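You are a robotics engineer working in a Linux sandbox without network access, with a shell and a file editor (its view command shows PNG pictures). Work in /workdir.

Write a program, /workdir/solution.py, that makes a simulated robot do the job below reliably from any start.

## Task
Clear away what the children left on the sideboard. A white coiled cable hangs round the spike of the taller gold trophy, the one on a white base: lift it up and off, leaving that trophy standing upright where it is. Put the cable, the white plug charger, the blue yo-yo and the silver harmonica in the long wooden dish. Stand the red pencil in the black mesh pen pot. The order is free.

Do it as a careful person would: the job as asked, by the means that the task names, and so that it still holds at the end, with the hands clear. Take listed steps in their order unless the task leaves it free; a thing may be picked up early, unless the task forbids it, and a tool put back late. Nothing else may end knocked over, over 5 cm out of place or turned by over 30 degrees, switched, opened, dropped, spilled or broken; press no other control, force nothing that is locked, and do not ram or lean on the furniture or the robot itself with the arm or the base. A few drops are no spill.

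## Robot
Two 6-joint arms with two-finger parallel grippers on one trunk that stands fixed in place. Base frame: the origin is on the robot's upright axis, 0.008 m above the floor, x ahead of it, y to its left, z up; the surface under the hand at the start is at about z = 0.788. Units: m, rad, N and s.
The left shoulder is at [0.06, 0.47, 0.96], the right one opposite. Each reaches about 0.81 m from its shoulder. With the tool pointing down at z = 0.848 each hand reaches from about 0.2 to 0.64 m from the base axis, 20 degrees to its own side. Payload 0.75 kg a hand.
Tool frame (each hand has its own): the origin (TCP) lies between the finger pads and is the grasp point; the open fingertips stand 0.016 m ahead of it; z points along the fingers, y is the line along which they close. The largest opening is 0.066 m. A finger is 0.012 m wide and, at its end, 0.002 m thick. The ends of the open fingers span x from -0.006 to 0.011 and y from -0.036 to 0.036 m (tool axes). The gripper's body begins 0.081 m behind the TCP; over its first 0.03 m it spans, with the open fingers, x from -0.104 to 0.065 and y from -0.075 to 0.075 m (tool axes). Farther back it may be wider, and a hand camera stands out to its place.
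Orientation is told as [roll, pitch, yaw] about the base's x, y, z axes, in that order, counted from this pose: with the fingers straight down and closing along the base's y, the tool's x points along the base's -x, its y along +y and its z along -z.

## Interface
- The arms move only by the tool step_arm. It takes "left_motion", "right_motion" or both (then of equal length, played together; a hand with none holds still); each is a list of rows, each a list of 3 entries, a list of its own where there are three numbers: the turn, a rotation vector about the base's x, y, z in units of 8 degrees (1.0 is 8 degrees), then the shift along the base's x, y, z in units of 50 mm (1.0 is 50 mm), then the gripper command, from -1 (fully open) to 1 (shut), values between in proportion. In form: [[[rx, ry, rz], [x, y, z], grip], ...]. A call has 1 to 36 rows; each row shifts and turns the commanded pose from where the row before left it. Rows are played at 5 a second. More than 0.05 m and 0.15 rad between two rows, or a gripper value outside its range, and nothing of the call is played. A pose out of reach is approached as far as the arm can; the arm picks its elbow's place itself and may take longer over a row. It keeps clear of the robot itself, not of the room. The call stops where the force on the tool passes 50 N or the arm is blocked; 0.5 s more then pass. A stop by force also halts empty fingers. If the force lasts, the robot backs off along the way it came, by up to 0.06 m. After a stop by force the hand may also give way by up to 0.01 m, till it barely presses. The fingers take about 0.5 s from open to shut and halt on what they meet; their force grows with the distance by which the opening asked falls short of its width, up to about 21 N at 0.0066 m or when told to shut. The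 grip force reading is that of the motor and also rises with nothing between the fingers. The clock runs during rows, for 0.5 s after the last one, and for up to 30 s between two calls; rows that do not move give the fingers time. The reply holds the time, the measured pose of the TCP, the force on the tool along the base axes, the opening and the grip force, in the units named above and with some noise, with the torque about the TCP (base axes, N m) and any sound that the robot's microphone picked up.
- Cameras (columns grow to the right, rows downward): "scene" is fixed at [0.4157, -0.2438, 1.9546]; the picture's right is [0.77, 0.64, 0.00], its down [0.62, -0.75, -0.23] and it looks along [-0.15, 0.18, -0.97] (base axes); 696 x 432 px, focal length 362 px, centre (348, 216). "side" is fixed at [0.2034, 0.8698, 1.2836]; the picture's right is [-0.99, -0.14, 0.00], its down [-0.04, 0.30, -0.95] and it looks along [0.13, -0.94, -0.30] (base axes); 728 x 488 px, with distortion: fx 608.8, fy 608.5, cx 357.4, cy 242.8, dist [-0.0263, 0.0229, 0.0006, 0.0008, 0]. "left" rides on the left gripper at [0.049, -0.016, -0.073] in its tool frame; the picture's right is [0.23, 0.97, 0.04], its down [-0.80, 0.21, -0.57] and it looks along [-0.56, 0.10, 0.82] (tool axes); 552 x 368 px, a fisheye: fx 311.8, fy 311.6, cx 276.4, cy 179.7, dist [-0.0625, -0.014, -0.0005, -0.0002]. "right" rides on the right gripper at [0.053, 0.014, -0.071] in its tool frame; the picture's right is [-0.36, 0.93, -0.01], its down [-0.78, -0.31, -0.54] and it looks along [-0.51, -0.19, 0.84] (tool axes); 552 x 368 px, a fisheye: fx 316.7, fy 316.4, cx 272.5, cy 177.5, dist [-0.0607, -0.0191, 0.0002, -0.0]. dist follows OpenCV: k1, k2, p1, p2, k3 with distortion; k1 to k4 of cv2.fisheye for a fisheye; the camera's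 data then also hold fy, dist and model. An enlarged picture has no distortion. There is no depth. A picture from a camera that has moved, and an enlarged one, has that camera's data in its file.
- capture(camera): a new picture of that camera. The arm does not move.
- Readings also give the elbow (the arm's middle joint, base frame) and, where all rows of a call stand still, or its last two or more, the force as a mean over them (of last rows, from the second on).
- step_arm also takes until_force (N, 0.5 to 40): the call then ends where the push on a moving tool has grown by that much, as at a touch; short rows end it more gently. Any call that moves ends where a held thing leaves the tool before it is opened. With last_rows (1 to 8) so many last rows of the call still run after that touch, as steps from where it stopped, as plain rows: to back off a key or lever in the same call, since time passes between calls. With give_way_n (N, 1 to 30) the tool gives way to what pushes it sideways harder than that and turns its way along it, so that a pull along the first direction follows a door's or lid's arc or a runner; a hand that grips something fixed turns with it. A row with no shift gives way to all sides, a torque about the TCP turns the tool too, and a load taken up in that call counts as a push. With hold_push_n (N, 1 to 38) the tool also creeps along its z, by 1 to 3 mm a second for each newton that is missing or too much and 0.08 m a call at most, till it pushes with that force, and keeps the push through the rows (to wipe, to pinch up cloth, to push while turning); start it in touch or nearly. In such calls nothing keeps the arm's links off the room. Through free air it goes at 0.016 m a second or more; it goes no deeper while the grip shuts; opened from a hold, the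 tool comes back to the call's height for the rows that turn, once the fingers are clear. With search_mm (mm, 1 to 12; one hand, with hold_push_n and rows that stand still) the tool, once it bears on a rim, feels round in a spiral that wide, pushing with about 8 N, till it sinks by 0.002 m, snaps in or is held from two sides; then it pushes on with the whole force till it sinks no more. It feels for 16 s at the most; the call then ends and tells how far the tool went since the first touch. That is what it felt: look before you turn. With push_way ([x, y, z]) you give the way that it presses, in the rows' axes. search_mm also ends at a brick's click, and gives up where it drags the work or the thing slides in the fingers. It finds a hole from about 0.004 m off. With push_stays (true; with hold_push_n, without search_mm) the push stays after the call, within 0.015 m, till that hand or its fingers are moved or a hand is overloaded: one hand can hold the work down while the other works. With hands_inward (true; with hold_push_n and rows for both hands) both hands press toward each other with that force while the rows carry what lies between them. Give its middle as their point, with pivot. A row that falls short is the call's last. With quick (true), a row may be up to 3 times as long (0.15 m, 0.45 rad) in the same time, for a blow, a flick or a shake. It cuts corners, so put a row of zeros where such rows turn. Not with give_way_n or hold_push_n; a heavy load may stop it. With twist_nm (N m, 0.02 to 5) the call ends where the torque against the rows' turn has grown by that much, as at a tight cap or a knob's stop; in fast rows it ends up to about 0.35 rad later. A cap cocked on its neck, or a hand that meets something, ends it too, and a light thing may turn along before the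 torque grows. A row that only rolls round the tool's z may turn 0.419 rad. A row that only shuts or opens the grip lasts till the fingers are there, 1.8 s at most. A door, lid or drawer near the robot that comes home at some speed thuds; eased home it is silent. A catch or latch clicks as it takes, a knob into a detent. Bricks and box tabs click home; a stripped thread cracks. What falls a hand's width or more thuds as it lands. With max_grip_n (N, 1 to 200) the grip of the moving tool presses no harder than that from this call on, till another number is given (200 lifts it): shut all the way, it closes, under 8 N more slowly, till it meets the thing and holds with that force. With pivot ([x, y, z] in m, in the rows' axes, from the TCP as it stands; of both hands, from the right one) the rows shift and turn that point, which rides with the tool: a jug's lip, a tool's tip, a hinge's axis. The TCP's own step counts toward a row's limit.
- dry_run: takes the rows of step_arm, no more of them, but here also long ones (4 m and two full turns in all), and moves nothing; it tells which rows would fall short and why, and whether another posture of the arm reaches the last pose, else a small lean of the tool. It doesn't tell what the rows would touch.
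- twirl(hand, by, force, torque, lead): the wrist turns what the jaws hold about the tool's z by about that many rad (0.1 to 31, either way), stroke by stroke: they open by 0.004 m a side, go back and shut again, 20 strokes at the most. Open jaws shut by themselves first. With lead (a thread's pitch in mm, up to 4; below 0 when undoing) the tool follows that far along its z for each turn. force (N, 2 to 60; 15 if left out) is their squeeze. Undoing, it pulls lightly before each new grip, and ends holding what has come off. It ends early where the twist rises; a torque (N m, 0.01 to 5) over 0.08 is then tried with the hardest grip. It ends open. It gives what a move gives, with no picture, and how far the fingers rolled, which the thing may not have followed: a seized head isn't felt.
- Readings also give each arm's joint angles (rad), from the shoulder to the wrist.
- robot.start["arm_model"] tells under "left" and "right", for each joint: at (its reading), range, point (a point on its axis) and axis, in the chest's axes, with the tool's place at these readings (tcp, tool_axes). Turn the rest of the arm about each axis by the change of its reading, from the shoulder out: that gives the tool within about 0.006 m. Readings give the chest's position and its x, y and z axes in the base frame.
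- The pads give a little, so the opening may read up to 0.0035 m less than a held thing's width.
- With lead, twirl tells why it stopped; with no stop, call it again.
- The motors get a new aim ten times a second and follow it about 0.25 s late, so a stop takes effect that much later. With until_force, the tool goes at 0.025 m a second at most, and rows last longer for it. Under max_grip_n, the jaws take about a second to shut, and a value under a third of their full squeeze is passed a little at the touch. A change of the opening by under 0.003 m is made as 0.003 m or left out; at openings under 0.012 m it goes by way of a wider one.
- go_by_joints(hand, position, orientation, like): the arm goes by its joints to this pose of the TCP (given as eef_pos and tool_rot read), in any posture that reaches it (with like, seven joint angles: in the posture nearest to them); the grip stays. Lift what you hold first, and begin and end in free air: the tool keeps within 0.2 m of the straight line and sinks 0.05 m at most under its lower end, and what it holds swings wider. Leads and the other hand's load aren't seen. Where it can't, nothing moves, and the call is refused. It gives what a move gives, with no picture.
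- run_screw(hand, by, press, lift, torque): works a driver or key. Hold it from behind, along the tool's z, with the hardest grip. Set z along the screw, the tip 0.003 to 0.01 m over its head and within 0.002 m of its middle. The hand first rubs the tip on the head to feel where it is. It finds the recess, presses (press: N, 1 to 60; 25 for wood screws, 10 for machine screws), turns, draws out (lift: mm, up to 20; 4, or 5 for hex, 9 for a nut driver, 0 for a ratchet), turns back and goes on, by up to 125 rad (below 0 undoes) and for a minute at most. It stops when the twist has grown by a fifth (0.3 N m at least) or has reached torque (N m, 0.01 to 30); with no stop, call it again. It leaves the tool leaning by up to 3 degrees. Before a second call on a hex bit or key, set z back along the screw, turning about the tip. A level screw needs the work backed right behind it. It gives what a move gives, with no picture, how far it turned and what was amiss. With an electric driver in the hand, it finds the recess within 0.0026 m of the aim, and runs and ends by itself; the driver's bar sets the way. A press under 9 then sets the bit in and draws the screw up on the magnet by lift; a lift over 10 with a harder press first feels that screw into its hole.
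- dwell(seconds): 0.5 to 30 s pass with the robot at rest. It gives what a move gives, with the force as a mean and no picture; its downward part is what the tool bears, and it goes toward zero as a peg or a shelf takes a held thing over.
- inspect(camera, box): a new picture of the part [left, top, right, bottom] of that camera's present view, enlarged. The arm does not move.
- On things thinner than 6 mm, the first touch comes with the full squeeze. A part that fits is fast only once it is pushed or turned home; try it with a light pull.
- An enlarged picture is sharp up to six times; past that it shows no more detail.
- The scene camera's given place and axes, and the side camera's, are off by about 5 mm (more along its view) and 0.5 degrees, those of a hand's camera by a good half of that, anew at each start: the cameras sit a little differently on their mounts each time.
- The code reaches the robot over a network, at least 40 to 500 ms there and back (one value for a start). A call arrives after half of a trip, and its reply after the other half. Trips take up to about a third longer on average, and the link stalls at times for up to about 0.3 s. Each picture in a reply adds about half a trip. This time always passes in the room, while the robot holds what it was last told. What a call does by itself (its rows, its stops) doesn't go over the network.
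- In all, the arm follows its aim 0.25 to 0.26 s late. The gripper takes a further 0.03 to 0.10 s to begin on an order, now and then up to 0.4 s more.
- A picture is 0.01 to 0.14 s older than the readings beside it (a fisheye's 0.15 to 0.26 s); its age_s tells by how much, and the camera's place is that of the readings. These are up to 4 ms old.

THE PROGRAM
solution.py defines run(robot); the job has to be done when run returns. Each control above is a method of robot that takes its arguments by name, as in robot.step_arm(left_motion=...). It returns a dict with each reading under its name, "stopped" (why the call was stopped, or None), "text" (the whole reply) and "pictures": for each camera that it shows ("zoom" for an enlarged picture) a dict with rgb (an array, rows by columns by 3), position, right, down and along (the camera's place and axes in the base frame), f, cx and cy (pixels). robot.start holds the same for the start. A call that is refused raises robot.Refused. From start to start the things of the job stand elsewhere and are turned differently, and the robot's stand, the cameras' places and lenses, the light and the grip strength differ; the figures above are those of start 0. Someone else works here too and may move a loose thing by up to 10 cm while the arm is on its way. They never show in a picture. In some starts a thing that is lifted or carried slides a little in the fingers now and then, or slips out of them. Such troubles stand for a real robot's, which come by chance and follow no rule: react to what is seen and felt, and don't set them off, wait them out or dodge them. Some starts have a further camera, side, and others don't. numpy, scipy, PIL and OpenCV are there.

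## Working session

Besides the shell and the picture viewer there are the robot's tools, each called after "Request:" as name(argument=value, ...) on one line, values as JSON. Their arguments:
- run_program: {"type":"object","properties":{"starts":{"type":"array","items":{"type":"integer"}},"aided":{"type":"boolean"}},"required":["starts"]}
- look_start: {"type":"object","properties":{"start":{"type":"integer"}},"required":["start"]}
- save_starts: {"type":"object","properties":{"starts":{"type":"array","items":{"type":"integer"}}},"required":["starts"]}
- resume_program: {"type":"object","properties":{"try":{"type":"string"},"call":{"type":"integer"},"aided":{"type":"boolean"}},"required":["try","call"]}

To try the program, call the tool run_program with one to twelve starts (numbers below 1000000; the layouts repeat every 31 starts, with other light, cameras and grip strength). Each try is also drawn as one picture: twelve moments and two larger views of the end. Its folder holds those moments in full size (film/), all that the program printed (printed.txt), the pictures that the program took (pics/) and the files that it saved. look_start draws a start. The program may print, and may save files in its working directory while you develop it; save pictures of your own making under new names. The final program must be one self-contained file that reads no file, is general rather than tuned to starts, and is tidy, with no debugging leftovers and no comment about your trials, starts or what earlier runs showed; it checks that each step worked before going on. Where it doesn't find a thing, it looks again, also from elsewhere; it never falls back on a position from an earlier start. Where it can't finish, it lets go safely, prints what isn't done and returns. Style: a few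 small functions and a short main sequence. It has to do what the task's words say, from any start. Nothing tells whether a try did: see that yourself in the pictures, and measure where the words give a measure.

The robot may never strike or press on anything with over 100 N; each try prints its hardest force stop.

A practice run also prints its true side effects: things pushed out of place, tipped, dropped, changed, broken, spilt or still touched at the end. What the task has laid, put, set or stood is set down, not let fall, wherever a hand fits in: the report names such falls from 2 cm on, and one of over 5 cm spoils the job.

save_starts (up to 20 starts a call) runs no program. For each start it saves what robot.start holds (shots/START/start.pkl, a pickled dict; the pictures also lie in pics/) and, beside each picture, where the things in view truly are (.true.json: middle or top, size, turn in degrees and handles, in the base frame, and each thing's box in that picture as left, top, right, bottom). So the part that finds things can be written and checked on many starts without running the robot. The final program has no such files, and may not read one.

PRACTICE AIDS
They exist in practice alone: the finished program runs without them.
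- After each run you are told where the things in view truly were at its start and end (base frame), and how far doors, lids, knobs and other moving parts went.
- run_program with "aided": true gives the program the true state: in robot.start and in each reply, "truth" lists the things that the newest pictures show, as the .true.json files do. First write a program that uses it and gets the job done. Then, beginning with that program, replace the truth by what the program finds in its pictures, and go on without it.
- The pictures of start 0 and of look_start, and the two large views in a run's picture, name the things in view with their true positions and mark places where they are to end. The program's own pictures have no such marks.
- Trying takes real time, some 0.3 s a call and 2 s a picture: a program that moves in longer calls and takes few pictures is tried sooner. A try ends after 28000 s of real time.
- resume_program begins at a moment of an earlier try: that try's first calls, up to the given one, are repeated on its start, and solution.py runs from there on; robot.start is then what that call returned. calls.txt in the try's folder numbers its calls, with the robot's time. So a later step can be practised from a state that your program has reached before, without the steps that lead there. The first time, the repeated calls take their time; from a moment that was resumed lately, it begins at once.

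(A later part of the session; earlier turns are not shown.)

View /workdir/view/m1.png

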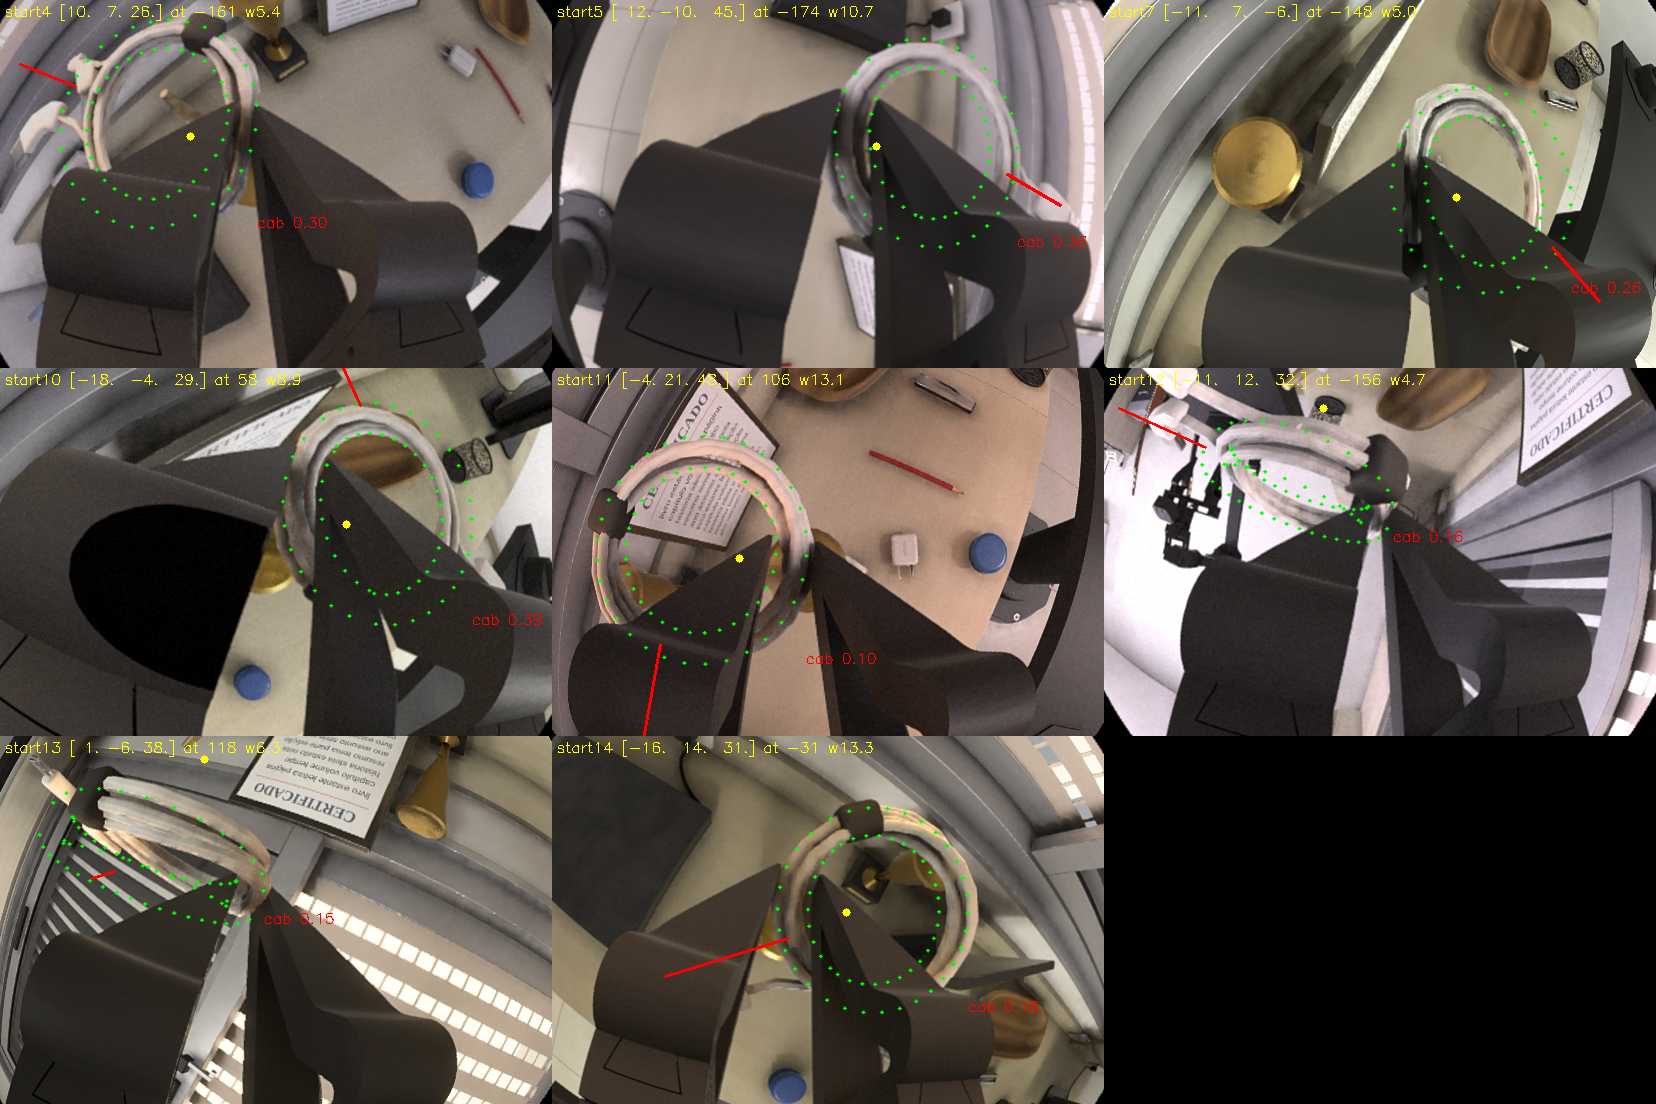

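```bash
cd /workdir && wc -l src/*.py && cat src/a_head.py src/b_shapes.py src/c_vision.py
```

```text
   69 src/a_head.py
  130 src/b_shapes.py
  186 src/c_vision.py
  208 src/d_room.py
  239 src/e_arm.py
  122 src/f_calib.py
  167 src/g_plan.py
  144 src/h_main.py
   95 src/z_dev.py
 1360 total
"""Clear the sideboard: cable, charger, yo-yo and harmonica into the dish, pencil into the pen pot.

The things are found by fitting their outlines to the pictures. The arms are calibrated against
them with the hand cameras. Then one thing at a time is planned, moved and looked for again.
Lengths are in metres and angles in radians, unless they are marked as millimetres.
"""
from copy import copy
from dataclasses import dataclass, replace

import cv2
import numpy as np
from scipy import ndimage
from scipy.optimize import least_squares
from scipy.sparse.csgraph import dijkstra
from scipy.spatial.transform import Rotation

MM = 0.001
UP = np.array([0.0, 0.0, 1.0])
RANDOM = np.random.default_rng(0)


# ---------------------------------------------------------------- Geometry and search

def turn(axes, *angles):
    """Rotation matrices for successive turns about the named axes."""
    result = np.eye(3)
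    for axis, angle in zip(axes, angles):
        i, j = {"x": (1, 2), "y": (2, 0), "z": (0, 1)}[axis]
        step = np.tile(np.eye(3), np.shape(angle) + (1, 1))
        step[..., i, i] = step[..., j, j] = np.cos(angle)
        step[..., j, i], step[..., i, j] = np.sin(angle), -np.sin(angle)
        result = result @ step
    return result


def length(vectors):
    return np.sqrt(np.einsum("...i,...i", vectors, vectors))


def unit(vectors):
    return vectors / (length(vectors)[..., None] + 1e-12)


def vectors(*parts):
    return np.stack(np.broadcast_arrays(*parts), axis=-1)


def placed(points, origin, axes):
    """Points given in a frame, or in each of many frames, as seen from outside it."""
    return np.expand_dims(origin, -2) + points @ np.swapaxes(axes, -1, -2)


def excess(value, limit=0.0):
    return np.maximum(value - limit, 0.0)


def search(cost, seeds, spread, rounds, lines=4, brood=128, last_step=0.05):
    """Breed ever fewer lines of parameter rows towards the least cost. Returns the best row and its cost."""
    best = seeds[np.argsort(cost(seeds))]
    for step, count in np.geomspace([1, lines], [last_step, 1], rounds):
        best = best[:round(count)]
        size = len(best), brood // len(best), len(spread)
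        young = best[:, None] + RANDOM.normal(size=size) * (RANDOM.random(size) < 0.4) * spread * step
        young[:, 0] = best
        costs = cost(np.vstack(young)).reshape(size[:2])
        best = young[np.arange(len(best)), costs.argmin(axis=1)][np.argsort(costs.min(axis=1))]
    return best[0], costs.min()


# ---------------------------------------------------------------- What the things look like (mm)

WHITE, BLUE, BROWN, RED, DARK = range(5)


def loop(tint, half_x, half_y, z, power=2, count=32, tube=0, rise=0, hole=False):
    """Edges round a superellipse. Each row: point, tangent, tube radius, half height, tint."""
    angle = np.linspace(0, 2 * np.pi, 721)
    circle = vectors(np.cos(angle), np.sin(angle))
    curve = np.sign(circle) * np.abs(circle) ** (2 / power) * [half_x, half_y]
    run = np.r_[0, np.cumsum(length(np.diff(curve, axis=0)))]
    stops = (np.arange(count) + 0.5) * run[-1] / count
    x, y = (np.interp(stops, run, part) for part in curve.T)
    dx, dy = (np.interp(stops, run, part) * (-1 if hole else 1) for part in unit(np.gradient(curve, axis=0)).T)
    return vectors(x, y, z, dx, dy, 0, tube, rise, tint)


def rod(tint, start, end, radii, count):
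    """Edges along both sides of a rod or cone."""
    points = np.linspace(start, end, count).T
    radius = np.linspace(*radii, count)
    return np.vstack([vectors(*points, *(side * np.subtract(end, start)), radius, 0, tint) for side in (1, -1)])


def block(half_x, half_y, corner, bottom, top, x=0, wall=np.inf):
    """An upright solid with rounded corners, hollow if it has a wall."""
    return np.array([x, half_x, half_y, corner, bottom, top, wall]) * MM


def disc(radius, bottom, top, wall=np.inf):
    return block(radius, radius, radius, bottom, top, wall=wall)


ROUND = np.zeros((1, 3))
OBLONG = vectors(0, 0, np.radians(np.arange(0, 180, 10)))
TILTED = np.array([[0, 0, 0], [0.7, 0, 0], [0, 0.7, 0], [0.5, 0.5, 0], [0.5, -0.5, 0]])


class Shape:
    """A thing's edges, for finding it, and its solid blocks, for keeping clear of it."""

    def __init__(self, attitudes, edges, blocks, size_range=0.09):
        self.attitudes, self.blocks, self.size_range = attitudes, blocks, size_range
        edges = np.vstack(edges)
        self.points, self.tangents = edges[:, :3] * MM, edges[:, 3:6]
        self.tube, self.rise, self.tints = edges[:, 6:7] * MM, edges[:, 7:8] * MM, edges[:, 8]
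        self.width, self.height = min(2 * blocks[0][2], blocks[0][6]), blocks[0][5]


# The first shape of each thing is the usual one; a second one is the thing lying on its side.
SHAPES = {
    "dish": [Shape(OBLONG, [loop(BROWN, 150, 68, 46, 3.3, 64)],
                   [block(126, 63, 50, 0, 22, wall=12),
                    block(138, 66, 53, 22, 35, wall=10), block(148, 68, 55, 35, 48, wall=8)])],
    "pen pot": [Shape(ROUND, [loop(DARK, 40, 40, 4, rise=3), loop(DARK, 38, 38, 96, count=20, tube=2),
                              loop(DARK, 38, 38, 96, count=12, tube=2, hole=True)],
                      [disc(41, 0, 99, wall=5)], 0.04)],
    "cable": [Shape(TILTED, [loop(WHITE, 30, 30, 7, tube=4.3, rise=2.2),
                             loop(WHITE, 30, 30, 7, tube=4.3, rise=2.2, hole=True)],
                    [disc(35, 1, 13, wall=10), block(23, 26, 12, 2, 12, x=58)])],
    "trophy": [Shape(ROUND, [loop(BROWN, 34, 34, 212, count=20), loop(BROWN, 18, 18, 38, count=12),
                             loop(WHITE, 28, 28, 18, 12, 24, rise=18),
                             rod(BROWN, (0, 0, 90), (0, 0, 122), (8, 20), 4),
                             rod(BROWN, (0, 0, 130), (0, 0, 178), (21, 25), 6),
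                             rod(BROWN, (0, 0, 185), (0, 0, 208), (26.5, 33), 4)],
                     [block(29, 29, 3, 0, 38), disc(14, 38, 110), disc(26, 110, 185), disc(35, 185, 206),
                      disc(8, 206, 238), disc(13, 238, 300), disc(15, 300, 334)], 0.06)],
    "yo-yo": [Shape(ROUND, [loop(BLUE, 21, 21, 18, tube=6, rise=10)], [disc(27.5, 0, 36)]),
              Shape(OBLONG, [loop(BLUE, 21.5, 12, 27, 5, tube=6, rise=12)], [block(27.5, 18, 6, 0, 55)])],
    "pencil": [Shape(OBLONG, [rod(RED, (-61, 0, 3.5), (61, 0, 3.5), (3.6, 3.6), 18),
                              [[65, 0, 3.5, 0, 1, 0, 0, 0, RED], [-65, 0, 3.5, 0, -1, 0, 0, 0, RED]] * 3,
                              rod(BROWN, (68, 0, 3.5), (76, 0, 3.5), (3, 1.5), 4)],
                     [block(75, 3.6, 1, 0, 7, x=8)], 0.02)],
    "harmonica": [Shape(OBLONG, [loop(WHITE, 47, 10, 18, 14, 40, tube=3)], [block(51, 14, 2, 0, 21.5)]),
                  Shape(OBLONG, [loop(WHITE, 48, 8, 14, 14, 40, tube=3, rise=10)], [block(51, 11, 2, 0, 28)])],
    "charger": [Shape(OBLONG, [loop(WHITE, 19, 13.5, 12, 9, tube=4.5, rise=7),
                               rod(WHITE, (31, 9.5, 12), (36, 9.5, 12), (1.5, 1.5), 2),
                               rod(WHITE, (31, -9.5, 12), (36, -9.5, 12), (1.5, 1.5), 2)],
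                      [block(24, 18, 5, 0, 24), block(8, 11, 1, 10, 14, x=31)]),
                Shape(OBLONG, [loop(WHITE, 19, 7.5, 18, 9, tube=4.5, rise=13),
                               rod(WHITE, (31, 0, 27), (36, 0, 27), (1.5, 1.5), 3)],
                      [block(24, 12, 5, 0, 36), block(8, 2, 1, 7, 29, x=31)])],
}


@dataclass
class Thing:
    """A shape at a pose: x, y, z of its foot, its turns about x, y and z, and its scale."""
    name: str
    shape: Shape
    pose: np.ndarray
    score: float = 0.0

    @property
    def origin(self):
        return self.pose[:3]

    @property
    def axes(self):
        return turn("xyz", *self.pose[3:6])

    @property
    def scale(self):
        return self.pose[6]

    def turned(self, angle):
        return replace(self, pose=self.pose + [0, 0, 0, 0, 0, angle, 0])

    def hulls(self):
        """Points round the bottom and top of each block, in the thing's own axes."""
        for x, half_x, half_y, corner, bottom, top, _ in self.shape.blocks:
            rim = loop(0, half_x, half_y, 0, 2 * min(half_x, half_y) / corner, 16)[:, :3]
            yield np.vstack([rim + [x, 0, bottom], rim + [x, 0, top]]) * self.scale

    def distance(self, points):
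        """How far the points are outside the thing."""
        x, y, z = np.moveaxis((points - self.origin) @ self.axes / self.scale, -1, 0)
        nearest = np.inf
        for middle, half_x, half_y, corner, bottom, top, wall in self.shape.blocks:
            dx, dy = abs(x - middle) - half_x + corner, abs(y) - half_y + corner
            side = beyond(dx, dy) - corner
            nearest = np.minimum(nearest, beyond(np.maximum(side, -side - wall), np.maximum(z - top, bottom - z)))
        return nearest * self.scale


def beyond(first, second):
    """The signed distance from a corner, given the distances beyond its two sides."""
    return np.sqrt(excess(first) ** 2 + excess(second) ** 2) + np.minimum(np.maximum(first, second), 0)


# ---------------------------------------------------------------- Finding things in pictures

UNSEEN, SEEN = 0.3, 0.52  # an outline's score where it is hidden, and the least that counts as found
CELL = 2.5 * MM
AREA = vectors(*np.meshgrid(np.arange(0.17, 0.85, CELL), np.arange(-0.65, 0.65, CELL), indexing="ij"), 0)


class View:
    """A picture, split into tints. `locate` gives the camera's place and axes as now calibrated."""

    def __init__(self, picture, locate, blind, table_points):
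        self.picture, self.locate, self.blind, self.hidden = picture, locate, blind, blind.copy()
        red, green, blue = np.log(cv2.GaussianBlur(np.float32(picture["rgb"]), (0, 0), 0.7) + 6).transpose(2, 0, 1)
        colours = np.dstack([blue - red, red - green, (red + green + blue) / 3])
        cool, ruddy, light = (colours - self.table_colour(colours, table_points)).transpose(2, 0, 1).copy()
        pale = np.minimum(cool / 0.1 + excess(light) / 0.25, 2.5)
        white = np.clip(np.minimum(pale, excess(np.minimum(5 * (light + 1), 10 * (0.75 - cool)))), -1.5, None)
        self.tints = np.stack([white, excess(cool) / 0.5, -cool / 0.25, ruddy / 0.5, -light / 0.45])
        light = cv2.medianBlur(light, 5)
        edges = cv2.GaussianBlur(light, (0, 0), 2.5) - cv2.GaussianBlur(light, (0, 0), 1.2) > 0.04
        self.busy = grow(edges, 4) | grow((abs(cv2.medianBlur(cool, 5)) > 0.13) | (light < -1.05), 1)

    def table_colour(self, colours, table_points):
        """The colour that the bare table has, or would have, at each pixel."""
        small = colours[4::8, 4::8]
        on_table = np.zeros(small.shape[:2] + (1,), np.float32)
        columns, rows = self.pixels(table_points[self.look_up(self.hidden, table_points) == 0]).astype(int).T // 8
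        on_table[np.minimum(rows, len(small) - 1), np.minimum(columns, small.shape[1] - 1)] = 1
        colour = np.median(small[on_table[..., 0] >= on_table.max()], axis=0)
        for _ in range(6):
            weight = on_table * np.exp(-length((small - colour) / [0.08, 0.06, 0.35])[..., None] ** 2)
            total = cv2.GaussianBlur(np.dstack([small * weight, weight]), (0, 0), 6)
            colour = (total[..., :3] + 0.002 * colour) / (total[..., 3:] + 0.002)
        return cv2.resize(np.float32(colour), colours.shape[1::-1])

    def pixels(self, points):
        eye, axes = self.locate()
        return lens(self.picture, (points - eye) @ axes)

    def look_up(self, mask, points):
        """The mask's value where the points are seen; 1 outside the picture."""
        return ndimage.map_coordinates(mask, np.moveaxis(self.pixels(points), -1, 0)[::-1], order=0, cval=1)

    def tint(self, points, which):
        """The tint seen at the points; NaN where they are hidden or outside the picture."""
        column, row = np.moveaxis(self.pixels(points), -1, 0)
        value = ndimage.map_coordinates(self.tints, np.broadcast_arrays(which, row, column), order=1)
        return np.where(ndimage.map_coordinates(self.hidden, [row, column], order=0, cval=1), np.nan, value)

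    def uncovered(self):
        """The view without the parts hidden that things found in it cover."""
        view = copy(self)
        view.hidden = self.blind
        return view

    def cover(self, thing):
        """The mask of the picture that a thing covers."""
        return paint(self.hidden.shape, [self.pixels(placed(hull, thing.origin, thing.axes)) for hull in thing.hulls()])


def lens(picture, points):
    """Pixels of points that are given in the camera's axes."""
    depth = np.maximum(points[..., 2:], MM)
    flat = points[..., :2] / depth
    if picture.get("model") == "fisheye":
        angle = np.arctan(length(flat))
        flat = unit(flat) * (angle * np.polyval([*picture["dist"][::-1], 1], angle ** 2))[..., None]
    return flat * [picture["f"], picture.get("fy", picture["f"])] + [picture["cx"], picture["cy"]]


def camera_frame(picture):
    return np.array(picture["position"]), np.column_stack([picture[axis] for axis in ("right", "down", "along")])


def paint(size, patches):
    mask = np.zeros(size, np.uint8)
    for pixels in patches:
        cv2.fillConvexPoly(mask, cv2.convexHull(np.rint(pixels).astype(np.int32)), 1)
    return mask


def grow(mask, pixels):
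    return cv2.dilate(np.uint8(mask), cv2.getStructuringElement(cv2.MORPH_ELLIPSE, (2 * pixels + 1,) * 2))


def silhouette(shape, poses, view):
    """For each pose, points on the shape's outline as the view sees it, and the way outward there."""
    axes, scale = turn("xyz", *poses[:, 3:6].T), poses[:, 6, None, None]
    points = placed(scale * shape.points, poses[:, :3], axes)
    out = unit(np.cross(placed(shape.tangents, np.zeros(3), axes), view.locate()[0] - points))
    up = axes[:, None, :, 2]
    return points + scale * (shape.tube * out + shape.rise * up * np.sign((out * up).sum(-1, keepdims=True))), out


def contrast(shape, poses, view, gap):
    """For each pose, how much of the shape's outline shows a step in its tint (-1 to 1)."""
    rim, out = silhouette(shape, poses, view)
    inside, outside = view.tint(np.stack([rim - gap * out, rim + gap * out]), shape.tints)
    return np.nan_to_num(np.tanh(inside - outside), nan=UNSEEN).mean(axis=1)


def merit(thing, view):
    """A match's score; less for a pale thing that is dark in parts or runs on into something larger."""
    if thing.name not in ("harmonica", "charger"):
        return thing.score
    rim, out = silhouette(thing.shape, thing.pose[None], view)
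    dark = np.nan_to_num(view.tint(rim - 5 * MM * out, DARK) - 0.6).clip(0, 1)
    return thing.score - 0.4 * dark.mean() - 0.4 * (view.tint(rim + 10 * MM * out, WHITE) > 0.6).mean()


def fit(thing, views, shift=4 * MM, lift=0.0, tilt=0.0, yaw=0.1, scale=0.03, tries=300):
    """The thing, moved by about the given amounts to where its outline fits the views best."""
    def cost(poses, gap):
        misshapen = excess(abs(poses[:, 6] - 1), thing.shape.size_range) + excess(length(poses[:, 3:5]), 0.85)
        return 10 * misshapen - sum(contrast(thing.shape, poses, view, gap) for view in views) / len(views)

    spread = np.array([shift, shift, lift, tilt, tilt, yaw * (thing.name != "cable"), scale])
    seeds = np.vstack([thing.pose, thing.pose + spread * RANDOM.normal(size=(tries, 7))])
    spread = np.minimum(spread, [4 * MM, 4 * MM, 4 * MM, 0.15, 0.15, 0.1, 0.03])
    rough, _ = search(lambda poses: cost(poses, 3.5 * MM), seeds, spread, 7, tries // 75, 100 + tries // 8, 0.3)
    pose, _ = search(lambda poses: cost(poses, 1.2 * MM), rough[None], spread / 2, rounds=9)
    score = max(contrast(thing.shape, pose[None], view, 2.2 * MM)[0] for view in views)
    return replace(thing, pose=pose, score=score)


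def likely_poses(shape, view, z, allowed):
    """The few places in the allowed part of AREA where the view's edges look most like the shape."""
    main = (shape.tints == shape.tints[0]) & (shape.points[:, 2] == shape.points[0, 2])
    left, top, width, height = cv2.boundingRect(cv2.dilate(np.uint8(allowed), np.ones((61, 61))))
    part = np.s_[top:top + height + 2, left:left + width + 2]
    area, allowed, count = AREA[part], allowed[part], 6 if allowed.mean() > 0.03 else 2
    tint = view.tint(area + UP * (z + shape.points[0, 2]), shape.tints[0]).astype(np.float32)
    slopes = np.nan_to_num([cv2.Sobel(tint, -1, i, 1 - i, ksize=5) / 48 for i in (0, 1)])
    slopes /= np.sqrt(1 + (slopes ** 2).sum(axis=0))
    scores = []
    for attitude in shape.attitudes:
        axes = turn("xyz", *attitude)
        out = unit(np.cross(shape.tangents[main] @ axes.T, UP))
        cells = np.rint((shape.points[main] * [1, 1, 0] @ axes.T + shape.tube[main] * out) / CELL).astype(int)[:, :2]
        reach = abs(cells).max()
        kernel = np.zeros((2 * reach + 1, 2 * reach + 1, 3), np.float32)
        np.add.at(kernel, tuple((cells + reach).T), -out)
        scores.append(sum(cv2.filter2D(slopes[i], -1, kernel[..., i]) for i in (0, 1)))
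    best = np.max(scores, axis=0) * allowed
    peaks = np.argwhere((best == ndimage.maximum_filter(best, 9)) & (best > 0))
    for i, j in sorted(peaks, key=lambda cell: -best[tuple(cell)])[:count]:
        yield np.r_[area[i, j, :2], z, shape.attitudes[np.argmax([score[i, j] for score in scores])], 1]


def find(name, view, z, allowed, **freedom):
    """The best match for a thing with its foot at height z, or None."""
    best, least = None, SEEN
    for shape in SHAPES[name]:
        matches = [fit(Thing(name, shape, pose), [view], **freedom) for pose in likely_poses(shape, view, z, allowed)]
        if name in ("pencil", "charger"):
            matches += [fit(match.turned(angle), [view], yaw=0.03)
                        for match in matches for angle in (0, np.pi) if match.score > least - 0.1]
        for match in matches:
            if merit(match, view) > least:
                best, least = match, merit(match, view)
        least += 0.12 if best else 0.05
    return best


def aim_plugs(cable, views):
    """The cable, turned so that its plugs lie where all views show white beside the coil."""
    angles, radii, heights = np.meshgrid(np.radians(np.arange(0, 360, 4)), np.arange(44, 68, 3), [7, 0, -7, -14])
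    points = placed(cable.scale * MM * vectors(radii * np.cos(angles), radii * np.sin(angles), heights), cable.origin, cable.axes)
    white = np.nan_to_num([view.tint(points, WHITE) - view.tint(points, DARK) for view in views], nan=1).clip(0.2, 3)
    share = np.exp(np.log(white).mean(axis=0)).max(axis=2).mean(axis=0)
    return cable.turned(angles[0, ndimage.gaussian_filter1d(share ** 2, 6, mode="wrap").argmax(), 0])


def overhead_picture(whole, parts, table):
    """The scene camera's pictures, joined into one that looks straight down at 1 mm a pixel."""
    eye = np.array(whole["position"])
    joined = dict(position=eye, right=[0, -1, 0], down=[-1, 0, 0], along=-UP, rgb=np.zeros((850, 1500, 3), np.uint8),
                  f=(eye[2] - table) / MM, cx=(0.75 - eye[1]) / MM, cy=(0.95 - eye[0]) / MM)
    corners = vectors([0.3, 0.3, 0.6, 0.6], [-0.3, 0.3, 0.3, -0.3], table) - eye
    for picture in [whole, *parts]:
        pixels = [np.float32(lens(each, corners @ camera_frame(each)[1])) for each in (picture, joined)]
        cv2.warpPerspective(np.maximum(picture["rgb"], 1), cv2.getPerspectiveTransform(*pixels), (1500, 850),
                            joined["rgb"], borderMode=cv2.BORDER_TRANSPARENT)
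    return joined
```

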